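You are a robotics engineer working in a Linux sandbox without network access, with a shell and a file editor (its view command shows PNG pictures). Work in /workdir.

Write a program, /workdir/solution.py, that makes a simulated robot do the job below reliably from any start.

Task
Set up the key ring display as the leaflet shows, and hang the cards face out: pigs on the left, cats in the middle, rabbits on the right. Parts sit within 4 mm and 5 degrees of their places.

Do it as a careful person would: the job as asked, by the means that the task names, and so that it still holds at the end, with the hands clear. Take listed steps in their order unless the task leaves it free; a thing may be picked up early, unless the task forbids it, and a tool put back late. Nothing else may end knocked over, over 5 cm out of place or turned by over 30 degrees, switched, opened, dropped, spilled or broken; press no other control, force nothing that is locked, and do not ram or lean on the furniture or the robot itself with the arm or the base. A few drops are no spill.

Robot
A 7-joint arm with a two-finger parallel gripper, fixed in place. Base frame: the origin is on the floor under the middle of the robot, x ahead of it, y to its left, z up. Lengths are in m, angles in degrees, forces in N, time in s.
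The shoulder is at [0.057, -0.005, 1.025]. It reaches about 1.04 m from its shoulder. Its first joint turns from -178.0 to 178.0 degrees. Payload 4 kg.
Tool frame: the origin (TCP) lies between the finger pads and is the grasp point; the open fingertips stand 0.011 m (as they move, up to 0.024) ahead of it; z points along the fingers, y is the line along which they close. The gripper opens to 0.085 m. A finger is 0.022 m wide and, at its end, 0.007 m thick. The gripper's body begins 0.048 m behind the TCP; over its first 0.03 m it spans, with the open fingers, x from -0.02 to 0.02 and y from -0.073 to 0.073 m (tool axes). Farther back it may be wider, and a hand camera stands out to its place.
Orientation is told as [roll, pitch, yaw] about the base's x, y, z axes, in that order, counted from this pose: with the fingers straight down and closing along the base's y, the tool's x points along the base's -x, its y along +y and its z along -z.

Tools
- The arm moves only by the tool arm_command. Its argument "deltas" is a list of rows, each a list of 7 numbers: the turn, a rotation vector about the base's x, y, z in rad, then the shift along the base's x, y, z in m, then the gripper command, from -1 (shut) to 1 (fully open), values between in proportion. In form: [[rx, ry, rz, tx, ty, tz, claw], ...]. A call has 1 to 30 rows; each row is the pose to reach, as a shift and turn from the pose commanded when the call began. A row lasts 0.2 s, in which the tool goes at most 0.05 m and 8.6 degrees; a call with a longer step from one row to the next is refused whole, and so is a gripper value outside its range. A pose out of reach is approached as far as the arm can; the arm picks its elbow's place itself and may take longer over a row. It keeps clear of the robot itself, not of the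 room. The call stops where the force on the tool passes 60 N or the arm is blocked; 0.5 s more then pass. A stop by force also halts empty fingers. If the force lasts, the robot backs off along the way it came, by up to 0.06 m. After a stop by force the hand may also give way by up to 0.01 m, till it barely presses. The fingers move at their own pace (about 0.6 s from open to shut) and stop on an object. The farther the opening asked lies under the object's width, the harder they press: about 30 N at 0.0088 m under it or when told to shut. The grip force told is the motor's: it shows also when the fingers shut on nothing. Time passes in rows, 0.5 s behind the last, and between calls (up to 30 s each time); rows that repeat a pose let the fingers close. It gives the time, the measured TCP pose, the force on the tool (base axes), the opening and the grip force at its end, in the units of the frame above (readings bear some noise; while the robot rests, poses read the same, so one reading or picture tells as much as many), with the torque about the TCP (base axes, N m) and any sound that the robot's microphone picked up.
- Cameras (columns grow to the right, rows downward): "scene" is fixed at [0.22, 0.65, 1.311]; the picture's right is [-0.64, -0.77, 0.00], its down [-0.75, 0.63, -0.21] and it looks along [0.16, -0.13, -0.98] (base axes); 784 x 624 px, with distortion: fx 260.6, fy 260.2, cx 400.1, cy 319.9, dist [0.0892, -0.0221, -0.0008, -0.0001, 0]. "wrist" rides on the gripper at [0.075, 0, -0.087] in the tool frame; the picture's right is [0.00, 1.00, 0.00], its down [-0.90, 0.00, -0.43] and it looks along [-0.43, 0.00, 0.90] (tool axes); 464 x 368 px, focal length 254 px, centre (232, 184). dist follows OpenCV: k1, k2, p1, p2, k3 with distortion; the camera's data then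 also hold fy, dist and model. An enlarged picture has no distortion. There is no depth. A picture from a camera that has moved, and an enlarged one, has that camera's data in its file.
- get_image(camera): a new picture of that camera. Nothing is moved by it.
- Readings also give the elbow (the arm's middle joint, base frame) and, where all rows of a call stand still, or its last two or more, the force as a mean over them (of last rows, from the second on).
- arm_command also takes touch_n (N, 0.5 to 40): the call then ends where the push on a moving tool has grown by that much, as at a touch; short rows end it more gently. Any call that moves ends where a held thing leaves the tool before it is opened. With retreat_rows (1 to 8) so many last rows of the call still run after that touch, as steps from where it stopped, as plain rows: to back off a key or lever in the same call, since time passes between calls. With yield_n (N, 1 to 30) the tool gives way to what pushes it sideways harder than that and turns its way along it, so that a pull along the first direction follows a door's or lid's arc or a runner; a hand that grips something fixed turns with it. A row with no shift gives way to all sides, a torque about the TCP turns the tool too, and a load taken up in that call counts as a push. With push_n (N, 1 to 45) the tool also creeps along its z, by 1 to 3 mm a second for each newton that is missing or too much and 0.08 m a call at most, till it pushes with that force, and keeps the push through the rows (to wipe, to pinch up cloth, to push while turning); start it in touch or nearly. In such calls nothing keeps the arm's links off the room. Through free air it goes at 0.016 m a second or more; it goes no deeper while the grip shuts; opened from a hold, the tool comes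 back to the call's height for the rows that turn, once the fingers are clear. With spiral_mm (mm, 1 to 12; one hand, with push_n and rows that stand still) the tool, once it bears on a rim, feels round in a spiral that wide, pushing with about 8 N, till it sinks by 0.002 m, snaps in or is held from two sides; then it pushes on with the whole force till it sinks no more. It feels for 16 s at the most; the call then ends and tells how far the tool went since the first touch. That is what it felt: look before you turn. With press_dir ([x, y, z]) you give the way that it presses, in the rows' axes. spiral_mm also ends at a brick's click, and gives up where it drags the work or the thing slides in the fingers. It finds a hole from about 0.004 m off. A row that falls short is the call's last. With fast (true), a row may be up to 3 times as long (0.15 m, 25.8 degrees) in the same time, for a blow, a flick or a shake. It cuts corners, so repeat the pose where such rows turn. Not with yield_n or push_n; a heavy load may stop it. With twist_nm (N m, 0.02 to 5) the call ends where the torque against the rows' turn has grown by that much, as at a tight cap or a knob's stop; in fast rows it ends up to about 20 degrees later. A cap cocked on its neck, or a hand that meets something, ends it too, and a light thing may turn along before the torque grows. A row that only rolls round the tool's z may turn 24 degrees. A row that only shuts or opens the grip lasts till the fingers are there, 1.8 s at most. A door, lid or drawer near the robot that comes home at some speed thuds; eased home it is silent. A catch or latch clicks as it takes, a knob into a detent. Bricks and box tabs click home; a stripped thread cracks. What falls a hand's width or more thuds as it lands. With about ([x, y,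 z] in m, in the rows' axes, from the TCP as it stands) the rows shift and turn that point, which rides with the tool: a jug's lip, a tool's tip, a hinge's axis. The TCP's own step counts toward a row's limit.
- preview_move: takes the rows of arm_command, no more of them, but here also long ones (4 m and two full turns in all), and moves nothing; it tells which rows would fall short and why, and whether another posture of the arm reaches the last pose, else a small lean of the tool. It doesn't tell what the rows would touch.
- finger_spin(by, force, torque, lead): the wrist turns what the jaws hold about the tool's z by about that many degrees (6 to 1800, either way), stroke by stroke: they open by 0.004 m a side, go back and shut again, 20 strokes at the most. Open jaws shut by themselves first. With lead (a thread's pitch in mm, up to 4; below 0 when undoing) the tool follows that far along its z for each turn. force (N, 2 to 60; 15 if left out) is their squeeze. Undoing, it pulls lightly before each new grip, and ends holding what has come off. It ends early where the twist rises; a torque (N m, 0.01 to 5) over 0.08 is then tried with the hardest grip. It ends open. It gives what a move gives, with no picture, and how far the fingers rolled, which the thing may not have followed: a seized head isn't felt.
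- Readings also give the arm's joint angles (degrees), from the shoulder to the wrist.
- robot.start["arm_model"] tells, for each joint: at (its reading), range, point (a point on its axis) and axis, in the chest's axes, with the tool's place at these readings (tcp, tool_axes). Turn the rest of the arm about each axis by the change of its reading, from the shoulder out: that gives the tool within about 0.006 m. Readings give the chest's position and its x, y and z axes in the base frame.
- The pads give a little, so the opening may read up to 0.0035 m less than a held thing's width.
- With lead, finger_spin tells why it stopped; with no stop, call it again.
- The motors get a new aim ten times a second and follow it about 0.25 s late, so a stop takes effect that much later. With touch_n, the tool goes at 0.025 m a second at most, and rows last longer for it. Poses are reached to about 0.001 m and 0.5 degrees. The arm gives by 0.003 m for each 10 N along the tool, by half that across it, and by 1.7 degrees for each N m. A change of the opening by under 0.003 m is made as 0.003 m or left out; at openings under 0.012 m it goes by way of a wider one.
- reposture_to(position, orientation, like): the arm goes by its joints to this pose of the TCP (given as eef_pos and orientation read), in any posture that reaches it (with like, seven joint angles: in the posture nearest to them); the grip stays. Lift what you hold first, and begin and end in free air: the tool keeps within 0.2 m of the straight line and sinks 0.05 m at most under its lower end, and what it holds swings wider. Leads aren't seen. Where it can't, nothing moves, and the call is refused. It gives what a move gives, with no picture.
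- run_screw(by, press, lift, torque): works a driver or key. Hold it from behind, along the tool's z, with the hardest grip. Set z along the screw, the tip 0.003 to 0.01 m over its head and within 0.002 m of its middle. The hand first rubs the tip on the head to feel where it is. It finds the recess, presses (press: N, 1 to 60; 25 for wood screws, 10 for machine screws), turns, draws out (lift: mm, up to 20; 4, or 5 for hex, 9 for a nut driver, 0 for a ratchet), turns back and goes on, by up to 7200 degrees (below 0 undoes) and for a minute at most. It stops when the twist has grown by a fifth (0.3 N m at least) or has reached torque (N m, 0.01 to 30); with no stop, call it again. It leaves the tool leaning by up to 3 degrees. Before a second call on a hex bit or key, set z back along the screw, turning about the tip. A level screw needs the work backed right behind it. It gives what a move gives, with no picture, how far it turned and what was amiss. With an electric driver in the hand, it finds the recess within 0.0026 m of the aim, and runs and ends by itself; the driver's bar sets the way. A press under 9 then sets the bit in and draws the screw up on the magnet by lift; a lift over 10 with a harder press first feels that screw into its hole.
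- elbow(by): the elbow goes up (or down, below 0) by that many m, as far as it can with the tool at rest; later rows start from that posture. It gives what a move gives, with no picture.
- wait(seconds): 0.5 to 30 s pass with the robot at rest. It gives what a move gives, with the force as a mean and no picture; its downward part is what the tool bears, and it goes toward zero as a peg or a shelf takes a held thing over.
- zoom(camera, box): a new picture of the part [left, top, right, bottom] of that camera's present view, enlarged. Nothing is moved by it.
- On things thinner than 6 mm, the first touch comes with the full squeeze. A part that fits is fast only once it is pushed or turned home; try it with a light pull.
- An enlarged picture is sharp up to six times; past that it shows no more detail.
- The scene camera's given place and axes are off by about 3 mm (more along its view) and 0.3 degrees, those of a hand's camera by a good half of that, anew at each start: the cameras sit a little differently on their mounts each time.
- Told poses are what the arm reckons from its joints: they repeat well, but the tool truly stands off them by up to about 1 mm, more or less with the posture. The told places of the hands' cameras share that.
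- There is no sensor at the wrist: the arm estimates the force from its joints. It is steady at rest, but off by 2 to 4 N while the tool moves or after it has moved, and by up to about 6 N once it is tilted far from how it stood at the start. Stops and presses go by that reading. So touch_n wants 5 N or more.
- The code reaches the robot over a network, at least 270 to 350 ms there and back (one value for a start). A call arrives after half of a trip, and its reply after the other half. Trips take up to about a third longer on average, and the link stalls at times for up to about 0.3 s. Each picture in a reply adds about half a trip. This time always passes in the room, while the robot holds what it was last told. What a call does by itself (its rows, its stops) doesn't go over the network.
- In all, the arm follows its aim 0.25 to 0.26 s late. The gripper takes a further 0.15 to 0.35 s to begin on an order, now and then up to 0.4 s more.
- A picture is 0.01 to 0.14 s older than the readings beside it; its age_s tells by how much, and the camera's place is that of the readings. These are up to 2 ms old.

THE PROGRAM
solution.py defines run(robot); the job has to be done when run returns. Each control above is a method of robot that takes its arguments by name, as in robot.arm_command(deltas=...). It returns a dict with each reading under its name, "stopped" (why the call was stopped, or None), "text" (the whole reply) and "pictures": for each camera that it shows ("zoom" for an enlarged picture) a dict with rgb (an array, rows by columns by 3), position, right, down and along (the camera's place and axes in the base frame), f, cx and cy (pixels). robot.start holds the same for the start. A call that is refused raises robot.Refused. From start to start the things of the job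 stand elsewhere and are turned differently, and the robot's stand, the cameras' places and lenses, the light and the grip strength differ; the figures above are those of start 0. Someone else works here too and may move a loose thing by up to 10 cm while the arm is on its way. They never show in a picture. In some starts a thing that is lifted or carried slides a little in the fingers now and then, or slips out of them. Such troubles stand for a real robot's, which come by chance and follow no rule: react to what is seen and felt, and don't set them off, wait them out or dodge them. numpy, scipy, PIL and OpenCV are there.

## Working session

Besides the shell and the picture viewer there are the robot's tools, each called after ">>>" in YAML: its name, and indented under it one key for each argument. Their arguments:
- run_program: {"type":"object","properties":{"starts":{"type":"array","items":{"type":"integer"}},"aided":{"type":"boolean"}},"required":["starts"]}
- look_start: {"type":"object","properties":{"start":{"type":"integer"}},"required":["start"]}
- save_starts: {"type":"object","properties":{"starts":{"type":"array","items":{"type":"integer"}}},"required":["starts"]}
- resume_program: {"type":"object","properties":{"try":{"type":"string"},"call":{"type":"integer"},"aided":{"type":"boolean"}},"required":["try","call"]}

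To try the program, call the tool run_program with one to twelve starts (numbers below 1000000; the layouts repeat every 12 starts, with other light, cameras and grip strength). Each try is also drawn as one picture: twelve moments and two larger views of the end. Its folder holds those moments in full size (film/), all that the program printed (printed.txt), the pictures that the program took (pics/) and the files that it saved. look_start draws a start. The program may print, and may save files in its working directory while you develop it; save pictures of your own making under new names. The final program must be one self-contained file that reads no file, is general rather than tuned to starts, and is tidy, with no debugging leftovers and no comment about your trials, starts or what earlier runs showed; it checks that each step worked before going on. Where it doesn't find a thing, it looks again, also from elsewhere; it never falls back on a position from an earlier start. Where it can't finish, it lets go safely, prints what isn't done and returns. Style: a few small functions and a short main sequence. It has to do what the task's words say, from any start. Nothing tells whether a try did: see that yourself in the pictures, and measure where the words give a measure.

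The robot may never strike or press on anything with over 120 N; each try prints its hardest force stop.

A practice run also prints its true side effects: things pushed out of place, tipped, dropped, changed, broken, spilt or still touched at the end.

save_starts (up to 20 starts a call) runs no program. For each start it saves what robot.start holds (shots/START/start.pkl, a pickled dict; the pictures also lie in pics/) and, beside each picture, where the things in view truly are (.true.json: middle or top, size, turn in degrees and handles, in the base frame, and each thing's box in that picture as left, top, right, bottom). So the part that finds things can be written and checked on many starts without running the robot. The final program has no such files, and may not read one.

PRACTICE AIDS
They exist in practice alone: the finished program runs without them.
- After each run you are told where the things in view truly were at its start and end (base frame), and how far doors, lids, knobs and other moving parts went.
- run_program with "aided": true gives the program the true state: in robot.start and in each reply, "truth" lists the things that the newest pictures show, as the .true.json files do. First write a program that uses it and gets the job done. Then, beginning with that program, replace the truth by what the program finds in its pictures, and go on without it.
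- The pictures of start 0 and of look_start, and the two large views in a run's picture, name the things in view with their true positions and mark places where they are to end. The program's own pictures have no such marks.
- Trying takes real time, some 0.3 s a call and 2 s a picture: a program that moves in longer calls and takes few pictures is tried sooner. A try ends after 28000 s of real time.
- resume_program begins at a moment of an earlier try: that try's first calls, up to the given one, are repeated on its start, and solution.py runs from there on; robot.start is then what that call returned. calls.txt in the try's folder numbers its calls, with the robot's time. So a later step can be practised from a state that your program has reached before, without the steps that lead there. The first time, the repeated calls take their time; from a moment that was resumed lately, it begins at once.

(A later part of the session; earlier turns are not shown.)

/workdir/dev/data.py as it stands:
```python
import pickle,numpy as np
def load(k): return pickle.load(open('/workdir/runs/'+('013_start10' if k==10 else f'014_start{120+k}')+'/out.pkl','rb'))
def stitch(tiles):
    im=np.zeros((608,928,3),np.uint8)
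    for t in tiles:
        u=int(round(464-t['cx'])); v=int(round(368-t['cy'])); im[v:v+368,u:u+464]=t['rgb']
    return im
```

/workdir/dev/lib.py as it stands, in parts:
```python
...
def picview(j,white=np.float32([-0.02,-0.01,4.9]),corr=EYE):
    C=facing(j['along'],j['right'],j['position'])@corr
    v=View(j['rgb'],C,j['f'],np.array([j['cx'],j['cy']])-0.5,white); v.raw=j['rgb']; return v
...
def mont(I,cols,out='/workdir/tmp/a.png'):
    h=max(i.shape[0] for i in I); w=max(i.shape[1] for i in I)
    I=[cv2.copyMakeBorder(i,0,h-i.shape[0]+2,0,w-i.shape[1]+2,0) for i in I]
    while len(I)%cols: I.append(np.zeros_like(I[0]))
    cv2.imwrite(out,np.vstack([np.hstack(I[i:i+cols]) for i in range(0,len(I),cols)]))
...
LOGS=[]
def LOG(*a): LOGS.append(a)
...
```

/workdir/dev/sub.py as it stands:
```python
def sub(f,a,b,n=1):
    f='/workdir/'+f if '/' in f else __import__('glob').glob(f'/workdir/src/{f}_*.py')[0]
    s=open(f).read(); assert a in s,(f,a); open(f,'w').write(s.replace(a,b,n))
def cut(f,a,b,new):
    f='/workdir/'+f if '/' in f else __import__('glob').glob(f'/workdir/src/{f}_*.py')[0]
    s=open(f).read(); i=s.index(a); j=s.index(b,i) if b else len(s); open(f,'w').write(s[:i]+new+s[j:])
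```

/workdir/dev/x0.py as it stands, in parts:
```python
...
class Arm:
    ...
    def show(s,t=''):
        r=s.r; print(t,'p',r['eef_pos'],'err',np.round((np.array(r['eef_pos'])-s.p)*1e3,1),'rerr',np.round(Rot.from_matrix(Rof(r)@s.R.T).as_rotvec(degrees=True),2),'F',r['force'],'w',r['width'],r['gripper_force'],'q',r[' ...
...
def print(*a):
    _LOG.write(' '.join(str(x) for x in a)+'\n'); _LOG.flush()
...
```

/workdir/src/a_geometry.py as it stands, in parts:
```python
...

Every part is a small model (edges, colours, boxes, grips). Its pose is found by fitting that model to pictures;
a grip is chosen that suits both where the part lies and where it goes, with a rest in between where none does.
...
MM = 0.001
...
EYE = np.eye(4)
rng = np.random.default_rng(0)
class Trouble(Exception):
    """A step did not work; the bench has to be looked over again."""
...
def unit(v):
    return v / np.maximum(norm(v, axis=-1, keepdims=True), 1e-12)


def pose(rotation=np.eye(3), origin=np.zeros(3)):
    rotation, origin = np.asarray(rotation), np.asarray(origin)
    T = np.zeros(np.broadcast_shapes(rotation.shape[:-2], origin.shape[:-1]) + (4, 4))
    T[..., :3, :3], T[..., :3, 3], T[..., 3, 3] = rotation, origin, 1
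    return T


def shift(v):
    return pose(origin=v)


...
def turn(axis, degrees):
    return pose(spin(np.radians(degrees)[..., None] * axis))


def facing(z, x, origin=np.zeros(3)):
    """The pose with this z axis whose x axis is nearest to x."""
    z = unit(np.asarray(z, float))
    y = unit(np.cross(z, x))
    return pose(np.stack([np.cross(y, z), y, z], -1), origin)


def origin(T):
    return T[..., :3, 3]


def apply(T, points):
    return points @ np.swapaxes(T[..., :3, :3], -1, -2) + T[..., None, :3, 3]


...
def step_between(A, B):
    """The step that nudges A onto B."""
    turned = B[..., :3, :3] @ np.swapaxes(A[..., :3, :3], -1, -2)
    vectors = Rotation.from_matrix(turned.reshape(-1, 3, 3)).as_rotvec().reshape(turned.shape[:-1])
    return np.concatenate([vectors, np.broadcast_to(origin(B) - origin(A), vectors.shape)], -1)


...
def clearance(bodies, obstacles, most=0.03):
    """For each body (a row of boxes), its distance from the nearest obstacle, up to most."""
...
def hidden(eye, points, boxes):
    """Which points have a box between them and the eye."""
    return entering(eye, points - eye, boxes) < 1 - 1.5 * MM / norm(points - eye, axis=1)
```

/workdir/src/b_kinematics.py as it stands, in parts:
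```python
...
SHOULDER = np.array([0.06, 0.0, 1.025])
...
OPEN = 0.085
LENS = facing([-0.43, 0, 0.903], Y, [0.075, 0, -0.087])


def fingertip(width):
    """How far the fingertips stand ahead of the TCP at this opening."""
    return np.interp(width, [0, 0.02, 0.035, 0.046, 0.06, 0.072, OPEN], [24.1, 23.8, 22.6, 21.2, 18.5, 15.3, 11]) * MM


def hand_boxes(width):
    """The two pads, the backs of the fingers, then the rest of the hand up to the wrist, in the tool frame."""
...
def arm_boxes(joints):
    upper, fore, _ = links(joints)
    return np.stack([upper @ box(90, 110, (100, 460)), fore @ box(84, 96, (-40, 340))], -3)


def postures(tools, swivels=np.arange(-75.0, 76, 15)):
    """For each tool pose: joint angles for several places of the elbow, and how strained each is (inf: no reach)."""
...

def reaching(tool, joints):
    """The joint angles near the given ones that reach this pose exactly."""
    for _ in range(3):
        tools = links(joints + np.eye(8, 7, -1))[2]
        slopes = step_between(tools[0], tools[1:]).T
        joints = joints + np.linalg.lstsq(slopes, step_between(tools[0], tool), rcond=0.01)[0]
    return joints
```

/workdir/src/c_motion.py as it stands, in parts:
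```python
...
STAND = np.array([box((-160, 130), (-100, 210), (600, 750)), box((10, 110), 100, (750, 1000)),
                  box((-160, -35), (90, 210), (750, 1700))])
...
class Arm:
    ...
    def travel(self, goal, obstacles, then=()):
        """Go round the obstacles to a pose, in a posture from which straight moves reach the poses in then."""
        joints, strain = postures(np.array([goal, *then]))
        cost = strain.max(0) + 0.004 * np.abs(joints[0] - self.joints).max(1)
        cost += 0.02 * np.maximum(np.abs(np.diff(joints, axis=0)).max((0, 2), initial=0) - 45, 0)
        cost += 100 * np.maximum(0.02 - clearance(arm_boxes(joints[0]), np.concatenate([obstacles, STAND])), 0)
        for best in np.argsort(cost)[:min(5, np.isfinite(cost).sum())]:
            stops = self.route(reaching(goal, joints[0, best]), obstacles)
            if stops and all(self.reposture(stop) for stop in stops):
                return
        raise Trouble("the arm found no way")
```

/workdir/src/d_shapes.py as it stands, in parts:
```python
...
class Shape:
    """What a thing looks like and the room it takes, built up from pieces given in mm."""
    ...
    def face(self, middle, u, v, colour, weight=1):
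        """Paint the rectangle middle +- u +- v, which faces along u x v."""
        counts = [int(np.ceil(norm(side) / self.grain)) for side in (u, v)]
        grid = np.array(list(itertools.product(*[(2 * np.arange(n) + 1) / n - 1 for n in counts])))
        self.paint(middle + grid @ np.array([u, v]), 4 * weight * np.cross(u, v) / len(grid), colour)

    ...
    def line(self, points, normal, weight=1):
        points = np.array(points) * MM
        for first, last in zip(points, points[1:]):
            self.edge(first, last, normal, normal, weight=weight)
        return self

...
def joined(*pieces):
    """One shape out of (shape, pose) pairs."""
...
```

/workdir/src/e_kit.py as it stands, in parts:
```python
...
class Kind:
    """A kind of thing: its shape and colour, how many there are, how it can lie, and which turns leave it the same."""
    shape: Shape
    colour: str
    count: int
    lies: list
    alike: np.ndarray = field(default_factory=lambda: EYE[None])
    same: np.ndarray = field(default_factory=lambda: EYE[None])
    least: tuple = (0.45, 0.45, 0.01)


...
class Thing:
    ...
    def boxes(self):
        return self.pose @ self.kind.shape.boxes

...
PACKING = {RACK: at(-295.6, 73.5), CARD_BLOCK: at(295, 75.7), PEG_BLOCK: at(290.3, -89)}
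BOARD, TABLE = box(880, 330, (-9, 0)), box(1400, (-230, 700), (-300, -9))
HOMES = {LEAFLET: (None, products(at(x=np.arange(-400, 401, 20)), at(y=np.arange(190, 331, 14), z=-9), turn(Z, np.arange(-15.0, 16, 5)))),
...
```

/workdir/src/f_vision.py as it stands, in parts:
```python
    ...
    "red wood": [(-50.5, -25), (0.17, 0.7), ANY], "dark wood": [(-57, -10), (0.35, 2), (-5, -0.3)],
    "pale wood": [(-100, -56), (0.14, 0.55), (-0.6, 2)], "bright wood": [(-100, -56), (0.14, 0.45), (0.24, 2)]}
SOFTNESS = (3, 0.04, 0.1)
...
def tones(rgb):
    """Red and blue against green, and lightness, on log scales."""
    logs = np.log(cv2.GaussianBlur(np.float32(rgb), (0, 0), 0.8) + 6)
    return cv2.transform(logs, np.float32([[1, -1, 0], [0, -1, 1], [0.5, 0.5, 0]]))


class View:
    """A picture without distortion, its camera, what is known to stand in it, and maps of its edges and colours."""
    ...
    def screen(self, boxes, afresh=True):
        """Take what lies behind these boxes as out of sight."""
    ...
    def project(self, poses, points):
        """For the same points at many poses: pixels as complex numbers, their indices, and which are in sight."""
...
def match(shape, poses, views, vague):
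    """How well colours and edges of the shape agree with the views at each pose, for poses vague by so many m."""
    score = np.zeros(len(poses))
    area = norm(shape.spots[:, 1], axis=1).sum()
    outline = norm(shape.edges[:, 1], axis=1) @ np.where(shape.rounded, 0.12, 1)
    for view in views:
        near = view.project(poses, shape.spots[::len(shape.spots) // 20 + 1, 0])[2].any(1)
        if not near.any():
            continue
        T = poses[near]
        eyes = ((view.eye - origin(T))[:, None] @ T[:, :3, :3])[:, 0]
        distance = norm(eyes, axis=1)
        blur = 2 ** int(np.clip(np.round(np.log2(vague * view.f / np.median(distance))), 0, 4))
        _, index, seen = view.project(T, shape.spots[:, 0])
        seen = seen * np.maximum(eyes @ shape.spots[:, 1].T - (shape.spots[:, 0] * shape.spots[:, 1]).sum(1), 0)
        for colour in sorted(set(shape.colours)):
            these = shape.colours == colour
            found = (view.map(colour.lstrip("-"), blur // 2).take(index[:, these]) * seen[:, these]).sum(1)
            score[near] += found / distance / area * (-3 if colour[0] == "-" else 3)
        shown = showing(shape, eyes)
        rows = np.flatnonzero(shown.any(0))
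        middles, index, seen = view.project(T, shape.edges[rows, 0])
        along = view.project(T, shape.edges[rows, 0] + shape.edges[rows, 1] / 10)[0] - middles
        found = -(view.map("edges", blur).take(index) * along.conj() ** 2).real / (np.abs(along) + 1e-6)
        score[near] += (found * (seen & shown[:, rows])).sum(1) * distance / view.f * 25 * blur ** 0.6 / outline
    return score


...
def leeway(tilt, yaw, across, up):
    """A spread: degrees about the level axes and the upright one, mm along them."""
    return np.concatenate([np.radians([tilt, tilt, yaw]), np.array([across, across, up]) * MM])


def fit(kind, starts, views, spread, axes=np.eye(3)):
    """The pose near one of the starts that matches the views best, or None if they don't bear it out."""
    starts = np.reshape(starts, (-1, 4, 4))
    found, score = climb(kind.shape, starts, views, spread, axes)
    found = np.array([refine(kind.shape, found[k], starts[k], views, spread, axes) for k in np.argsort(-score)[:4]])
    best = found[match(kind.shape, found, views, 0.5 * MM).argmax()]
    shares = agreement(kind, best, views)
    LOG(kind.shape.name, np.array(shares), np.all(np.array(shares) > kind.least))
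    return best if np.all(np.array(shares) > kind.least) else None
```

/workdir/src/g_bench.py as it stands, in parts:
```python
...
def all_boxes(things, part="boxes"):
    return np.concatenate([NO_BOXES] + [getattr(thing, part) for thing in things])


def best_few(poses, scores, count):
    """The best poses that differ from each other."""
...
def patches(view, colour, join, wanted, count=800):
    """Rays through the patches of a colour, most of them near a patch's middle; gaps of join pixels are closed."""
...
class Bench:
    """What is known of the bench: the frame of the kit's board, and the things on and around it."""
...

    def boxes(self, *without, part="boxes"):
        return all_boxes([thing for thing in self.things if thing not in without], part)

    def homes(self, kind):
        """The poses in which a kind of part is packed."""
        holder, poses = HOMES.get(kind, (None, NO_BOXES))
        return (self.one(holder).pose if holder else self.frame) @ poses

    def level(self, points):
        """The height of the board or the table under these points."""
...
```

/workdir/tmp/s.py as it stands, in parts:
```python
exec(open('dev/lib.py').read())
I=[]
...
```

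View /workdir/tmp/a.png

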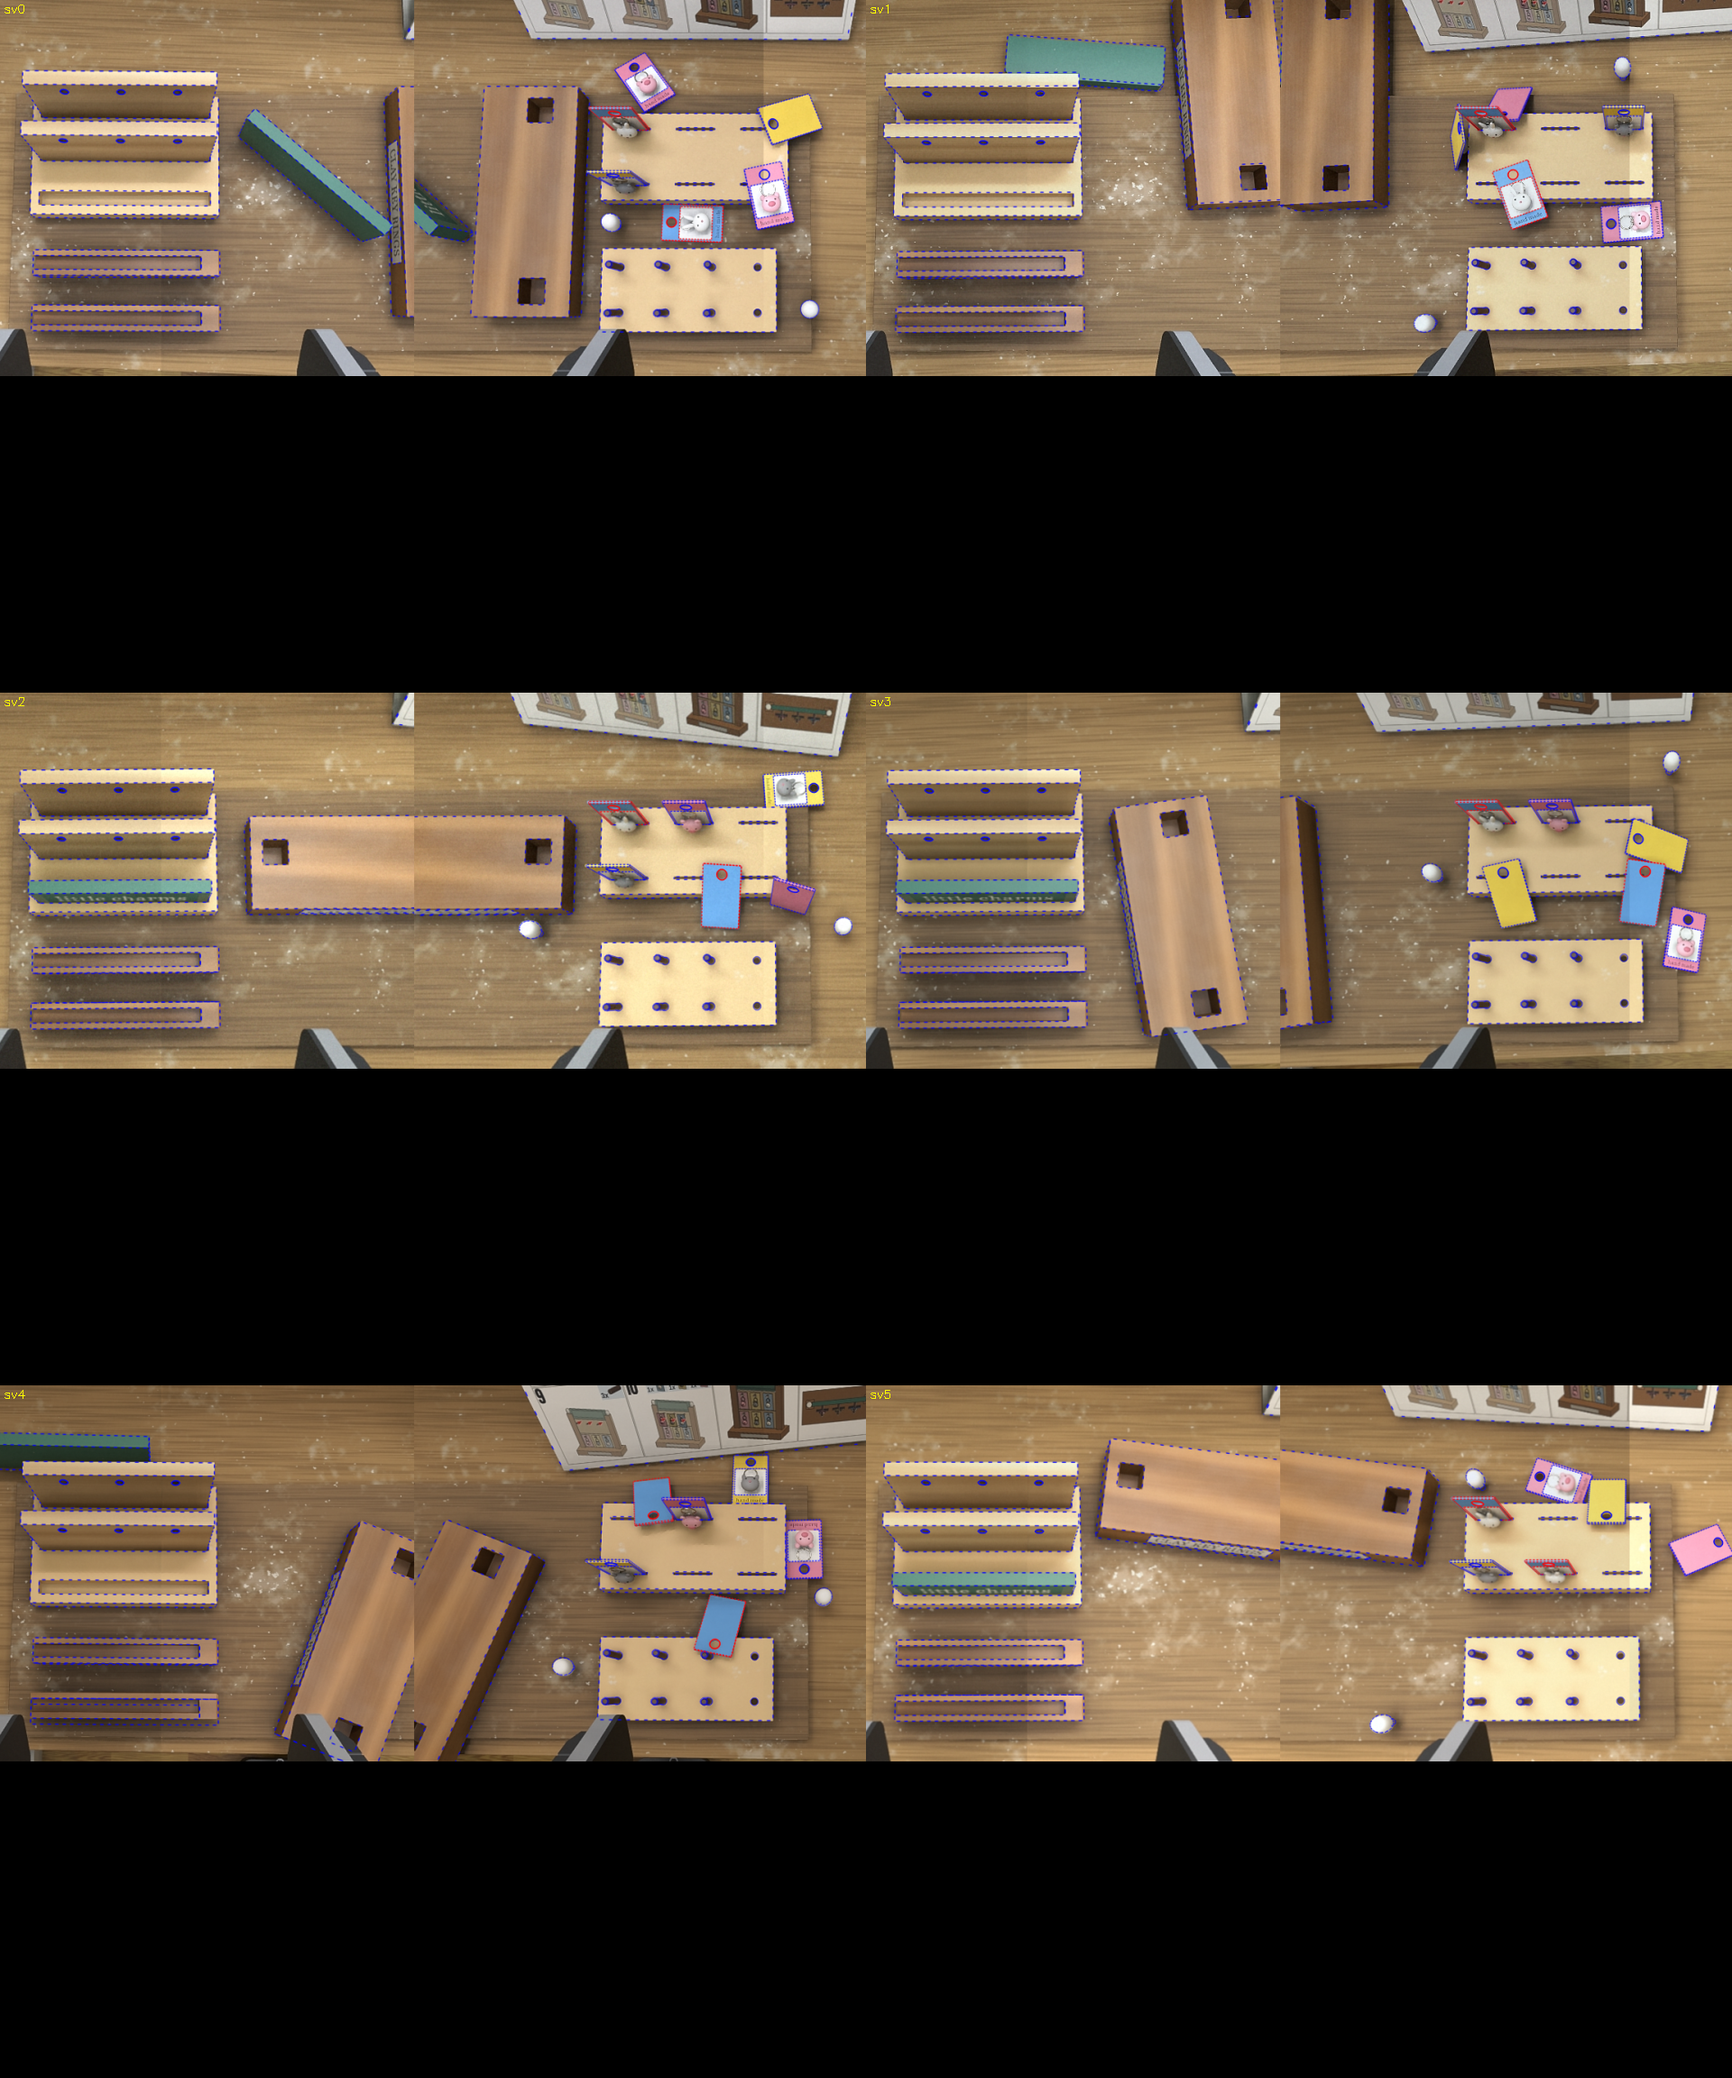

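View /workdir/tmp/b.png

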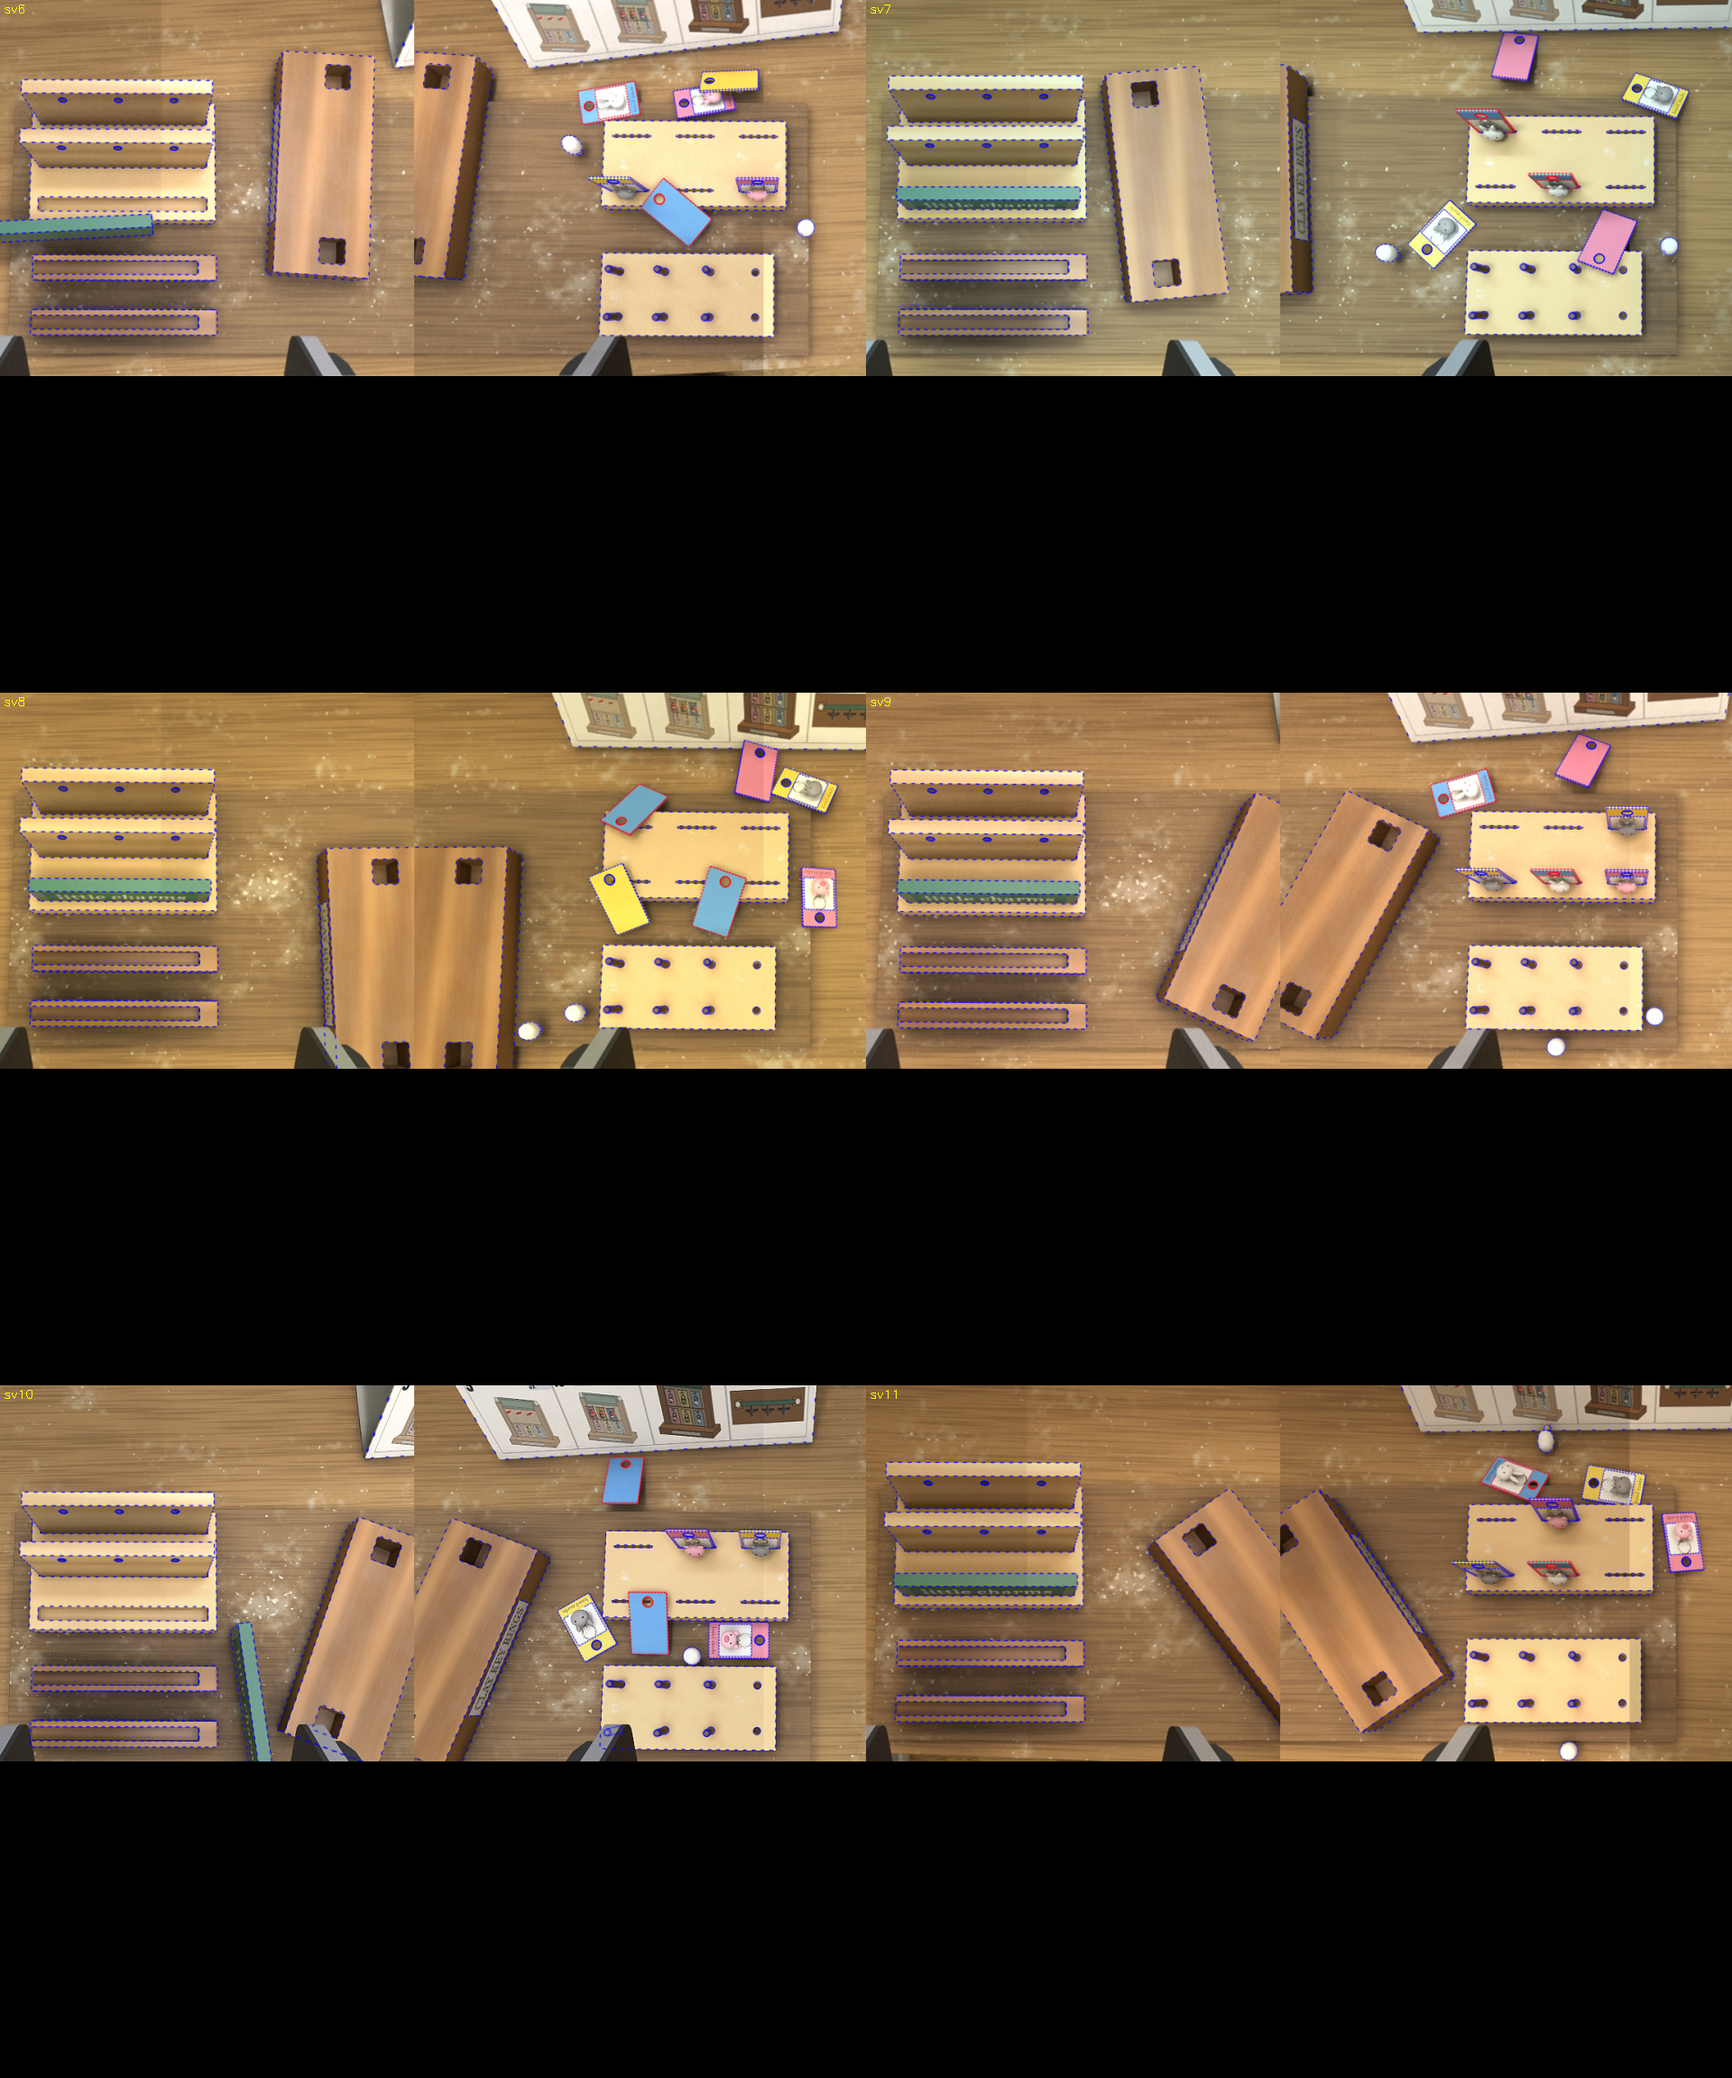

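```bash
cd /workdir
python - <<'E'
exec(open('dev/sub.py').read())
sub('f','''        near = view.project(poses, shape.spots[::len(shape.spots) // 20 + 1, 0])[2].any(1)
''','''        local = apply(inv(view.camera), origin(poses))
        bounds = np.stack([-view.centre, view.size - view.centre]) / view.f * local[:, None, 2:]
        near = (np.abs(local[:, :2] - bounds.mean(1)) < np.ptp(bounds, axis=1) / 2 + 1.3 * radius).all(1)
''')
sub('f','''    area = norm(shape.spots[:, 1], axis=1).sum()
''','''    area, radius = norm(shape.spots[:, 1], axis=1).sum(), norm(shape.edges[:, 0], axis=1).max()
''')
sub('f','''def fit(kind, starts, views, spread, axes=np.eye(3)):''','''def fit(kind, starts, views, spread, axes=np.eye(3), least=None):''')
sub('f','''    LOG(kind.shape.name, np.array(shares), np.all(np.array(shares) > kind.least))
    return best if np.all(np.array(shares) > kind.least) else None''','''    FITLOG(kind, starts[0], best, views, shares, (shares > (least or kind.least)).all(), axes)
    return best if (shares > (least or kind.least)).all() else None''')
sub('b','''LENS = facing([-0.43, 0, 0.903], Y, [0.075, 0, -0.087])
''','')
sub('b','''def reaching(''','''def efforts(ways):
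    """For ways made of tool poses: the postures at their starts, and the cost of going the way from each."""
    joints, strain = postures(ways.reshape(-1, 4, 4))
    joints, strain = joints.reshape(*ways.shape[:2], -1, 7), strain.reshape(*ways.shape[:2], -1)
    jumps = np.abs(np.diff(joints, axis=1)).max((1, 3), initial=0)
    return joints[:, 0], strain.max(1) + 0.02 * np.maximum(jumps - 45, 0)


def reaching(''')
cut('c','''        joints, strain = postures(np.array([goal, *then]))''','''        for best''','''        (joints,), (cost,) = efforts(np.array([[goal, *then]]))
        cost += 0.004 * np.abs(joints - self.joints).max(1)
        cost += 100 * np.maximum(0.02 - clearance(arm_boxes(joints), np.concatenate([obstacles, STAND])), 0)
''')
sub('c','joints[0, best]','joints[best]')
sub('g','''    def boxes(self, *without, part="boxes"):
        return all_boxes([thing for thing in self.things if thing not in without], part)
''','''    def boxes(self, *without, part="boxes"):
        return all_boxes([thing for thing in self.things if thing not in without], part)

    def ground(self):
        return self.frame @ [BOARD, TABLE]

    def obstacles(self, *without):
        return np.concatenate([self.ground(), self.boxes(*without)])
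''')
sub('e','''    least: tuple = (0.45, 0.45, 0.01)
''','''    least: tuple = (0.45, 0.45, 0.01)
''')
sub('dev/lib.py','LOGS=[]','''LOGS=[]
LENS = facing([-0.43, 0, 0.903], Y, [0.075, 0, -0.087])
def FITLOG(kind,start,best,views,shares,ok,axes): LOG(kind.shape.name,shares,ok)
KINDS={q.shape.name:q for q in [LEAFLET,PLINTH,HEADER,*CARDS,FINIAL,PANEL,POST,PEG,*PACKING]}
def benchof(k):
    th,F=pickle.load(open(f'/workdir/tmp/bench{k}.pkl','rb')); B=Bench(F); B.things=[Thing(KINDS[n],P) for n,P in th]; return B''')
E
cat > src/h_camera.py <<'E'
# ---------------------------------------------------------------- the cameras

def camera_of(picture):
    return facing(picture["along"], picture["right"], picture["position"])


def white_of(pictures):
    """The tones of white, from pictures that mostly show the wooden bench."""
    samples = np.concatenate([tones(picture["rgb"])[::4, ::4].reshape(-1, 3) for picture in pictures])
    return np.median(samples, 0) + WHITE_FROM_BENCH


def view_of(picture, white, mount=EYE):
    centre = np.array([picture["cx"], picture["cy"]]) - 0.5
    return View(picture["rgb"], camera_of(picture) @ mount, picture["f"], centre, white)


def board_frame(picture):
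    """The frame of the kit's board, from its three pale holders in a picture of the scene camera."""
    lens = np.array([[picture["f"], 0, picture["cx"]], [0, picture.get("fy", picture["f"]), picture["cy"]], [0, 0, 1]])
    rgb = cv2.undistort(picture["rgb"], lens, np.array(picture.get("dist", np.zeros(5))))
    view = view_of(dict(picture, rgb=rgb), white_of([picture]))
    holders = Kind(joined(*[(kind.shape, T) for kind, T in PACKING.items()]), "bright wood", 1, [EYE])
    rays = patches(view, holders.colour, 15, lambda rays: rays[:, 2] < 0, 20000)
    tops = view.eye + rays * ((BENCH_HEIGHT + 0.02 - view.eye[2]) / rays[:, 2:]) - 0.02 * Z
    poses = shift(tops) @ turn(Z, rng.uniform(0, 360, len(rays))) @ inv(rng.choice(list(PACKING.values()), len(rays)))
    away = origin(poses) - SHOULDER
    poses = poses[((unit(away) * poses[:, :3, 1]).sum(1) > 0.7) & (norm(away, axis=1) < 0.9)][:3000]
    if len(poses):
        poses = best_few(poses, match(holders.shape, poses, [view], 0.015), 8)
        found = fit(holders, poses, [view], leeway(0.1, 4, 20, 6), least=(0.25, 0.25, 0.05))
        if found is not None:
            return facing(Z, found[:3, 0], origin(found))
    raise Trouble("the kit is not to be seen")


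def pads():
    """The grey strips on the sides of the open fingers, in the tool frame."""
    shape, tip = Shape("pads", 1.5), fingertip(OPEN) / MM - 3.3
    for s in (-1, 1):
        for y in (44 * s, 49.1 * s):
            shape.line([(11, y, tip - 32), (11, y, tip - 2)], X)
        shape.line([(11, 42.5 * s, tip), (11, 48.6 * s, tip)], X, weight=3)
        shape.face(np.array([11, 46.5 * s, tip - 16]) * MM, Y * 2 * MM, Z * 15 * MM, "grey")
    return Kind(shape, "grey", 1, [])


class HandCamera:
    """The wrist camera: its told place on the tool, the error of its mount, and its white."""

    def __init__(self, arm):
        picture = arm.robot.start["pictures"]["wrist"]
        self.arm, self.lens, self.mount, self.white = arm, inv(arm.tool) @ camera_of(picture), EYE, white_of([picture])
        self.f, self.centre = picture["f"], np.array([picture["cx"], picture["cy"]])
        self.size = np.array(picture["rgb"].shape[1::-1])

    def pixels(self, tool, points):
        local = apply(inv(tool @ self.lens @ self.mount), points)
        return local[:, :2] / np.maximum(local[:, 2:], 0.01) * self.f + self.centre

    def zoom(self, corner, size):
        frame = [int(value) for value in (*corner, *(corner + size))]
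        return self.arm.robot.zoom(camera="wrist", box=frame)["pictures"]["zoom"]

    def view(self, picture, screens):
        view = view_of(picture, self.white, self.mount)
        view.screen(np.concatenate([screens, self.arm.tool @ hand_boxes(self.arm.width)[:7]]))
        return view

    def close_up(self, points, screens):
        """An enlarged view of these points."""
        pixels = np.clip(self.pixels(self.arm.tool, points), 0, self.size)
        share = np.clip(((np.ptp(pixels, axis=0) + 24) / self.size).max(), 1 / 6, 1)
        size = np.round(self.size * share)
        corner = np.clip((pixels.min(0) + pixels.max(0) - size) // 2, 0, self.size - size)
        return self.view(self.zoom(corner, size), screens)

    def wide_picture(self):
        """The picture at twice its sharpness, put together from four enlarged ones."""
        (width, height), half = self.size, self.size // 2
        corners = [np.array([u, v]) for u in (0, half[0]) for v in (0, height // 3)]
        tiles = [self.zoom(corner, half) for corner in corners]
        total = np.zeros((height + height // 3 * 2, 2 * width, 4), np.float32)
        ramp = np.minimum(np.arange(height) + 1, height - np.arange(height))[:, None, None]
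        for (u, v), tile in zip(corners, tiles):
            total[2 * v:2 * v + height, 2 * u:2 * u + width] += np.dstack([tile["rgb"], np.ones((height, width))]) * ramp
        return dict(tiles[0], rgb=total[..., :3] / total[..., 3:])

    def calibrate(self):
        """Find the error of the mount from where the open fingers show."""
        tool, strips, size = self.arm.tool, pads(), self.size // 4
        middles = self.pixels(tool, apply(tool, np.array([[0.011, y, -0.008] for y in (-0.046, 0.046)])))
        views = [view_of(self.zoom(middle - size / 2, size), self.white) for middle in middles.round()]
        found = fit(strips, [tool] * 4, views, leeway(0.01, 0.01, 3, 3))
        if found is None:
            raise Trouble("the fingers don't show in the hand's camera")
        self.mount = shift(-origin(inv(tool) @ found) @ self.lens[:3, :3])

    def aimed(self, target, way, distance, across):
        """The tool pose from which the camera looks along way at a target, with across to the picture's right."""
        return facing(way, across, target - distance * unit(way)) @ inv(self.lens)

    def share_seen(self, tool, points, normals, screens, carried):
        """How much of a surface, given by points and normals, the camera would see from this tool pose."""
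        eye, pixels = origin(tool @ self.lens), self.pixels(tool, points)
        seen = (np.abs(pixels - self.size / 2) < self.size / 2 - 8).all(1)
        seen &= ~hidden(eye, points, np.concatenate([screens, tool @ carried]))
        return (seen * np.clip(2 * (unit(eye - points) * normals).sum(1), 0, 1)).mean()


E
python - <<'E'
exec(open('dev/sub.py').read())
sub('e','BOARD, TABLE =','BENCH_HEIGHT = 0.75\nBOARD, TABLE =')
E
export OMP_NUM_THREADS=1 OPENBLAS_NUM_THREADS=1; cat > tmp/sc.py <<'E'
exec(open('dev/lib.py').read())
for k in range(12):
    o=load(k); t=time.time(); F=benchof(k).frame
    try: G=board_frame(o['scene']); print(k,(step_between(F,G)*[57,57,57,1e3,1e3,1e3])[2:],LOGS[-1][1],round(time.time()-t,1))
    except Trouble as e: print(k,e,LOGS[-1])
print(o['scene'].keys())
E
python tmp/sc.py
```

```text
0 the kit is not to be seen ('rack', array([0.18, 0.12, 0.82]), np.False_)
1 [ 0.42  1.78  3.8  -3.58] [0.74 0.84 0.85] 1.8
2 [-0.3  -0.59  8.91 -2.38] [0.71 0.62 0.86] 1.2
3 the kit is not to be seen ('rack', array([0.71, 0.62, 0.86]), np.True_)
4 [-0.74  1.11  7.54 -0.9 ] [0.73 0.75 0.91] 1.5
5 [-0.7  -0.84  2.27 -3.11] [0.74 0.62 0.9 ] 0.9
6 [-0.2   1.89 -0.86  3.85] [0.72 0.76 0.86] 0.9
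7 [-1.47  8.95  8.65 -0.08] [0.53 0.29 0.81] 1.3
8 the kit is not to be seen ('rack', array([0.45, 0.02, 0.5 ]), np.False_)
9 [-0.41  2.66 -1.62 -1.78] [0.68 0.5  0.9 ] 1.4Traceback (most recent call last):
  File "/workdir/tmp/sc.py", line 4, in <module>
    try: G=board_frame(o['scene']); print(k,(step_between(F,G)*[57,57,57,1e3,1e3,1e3])[2:],LOGS[-1][1],round(time.time()-t,1))
                       ~^^^^^^^^^
KeyError: 'scene'
```

```bash
cd /workdir && export OMP_NUM_THREADS=1 OPENBLAS_NUM_THREADS=1; ls shots | tr '\n' ' '; python - <<'E'
exec(open('dev/sub.py').read())
sub('h','''    view = view_of(dict(picture, rgb=rgb), white_of([picture]))''','''    middle = rgb[len(rgb) // 4:-len(rgb) // 4, rgb.shape[1] // 3:-rgb.shape[1] // 3]
    view = view_of(dict(picture, rgb=rgb), white_of([middle]))''')
sub('h','tones(picture["rgb"])[::4, ::4].reshape(-1, 3) for picture in pictures]','tones(rgb)[::4, ::4].reshape(-1, 3) for rgb in images]')
sub('h','def white_of(pictures)','def white_of(images)')
sub('h','EYE, white_of([picture])','EYE, None')
E
cat > tmp/sc.py <<'E'
exec(open('dev/lib.py').read())
I=[]
S=[(k,load(k)['scene']) for k in range(12) if k!=10]+[(int(f.split('/')[1]),pickle.load(open(f,'rb'))['pictures']['scene']) for f in sorted(glob.glob('shots/*/start.pkl'))]
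for k,p in S:
    F=benchof(k%12).frame
    try: G=board_frame(p); e=(step_between(F,G)*[57,57,57,1e3,1e3,1e3])[2:]; print(k,e.round(),LOGS[-1][1][:2],end='; '); bad=abs(e).max()>14
    except Trouble as e: print(k,'FAIL',end='; '); bad=1
    if bad: I.append(cv2.resize(p['rgb'][...,::-1],None,fx=0.5,fy=0.5))
if I: mont(I[:8],4)
E
python tmp/sc.py
```

```text
0 1 10 11 2 3 4 5 6 7 8 9 0 [-0.  1. -0.  1.] [0.71 0.71]; 1 [ 0.  2.  4. -4.] [0.74 0.75]; 2 [-0. -1.  9. -2.] [0.71 0.62]; 3 [ 0. -1.  2. -2.] [0.66 0.53]; 4 [-1.  1.  8. -1.] [0.73 0.8 ]; 5 [-1. -1.  2. -3.] [0.74 0.64]; 6 [-0.  2. -1.  4.] [0.72 0.73]; 7 [-0.  5.  4. -3.] [0.65 0.55]; 8 [-1. -4.  7.  2.] [0.67 0.48]; 9 [-0.  3. -2. -2.] [0.68 0.6 ]; 11 [0. 1. 6. 2.] [0.68 0.67]; 0 [-0.  3.  2.  1.] [0.75 0.62]; 1 [ 0.  4. -4.  2.] [0.77 0.7 ]; 10 [-0.  6.  2. -1.] [0.75 0.72]; 11 [-1.  3.  2. -2.] [0.75 0.69]; 2 [ 0. -1.  0. -1.] [0.66 0.56]; 3 [ 0.  3.  2. -5.] [0.75 0.62]; 4 [-1.  3.  0. -5.] [0.77 0.79]; 5 [ 0. -1. -3. -6.] [0.71 0.64]; 6 [-1.  6. -4. -4.] [0.73 0.81]; 7 [-0.  3. -1. -1.] [0.76 0.7 ]; 8 [-0.  6.  1.  4.] [0.66 0.65]; 9 [-0. -0.  7. -1.] [0.68 0.62]; 
```

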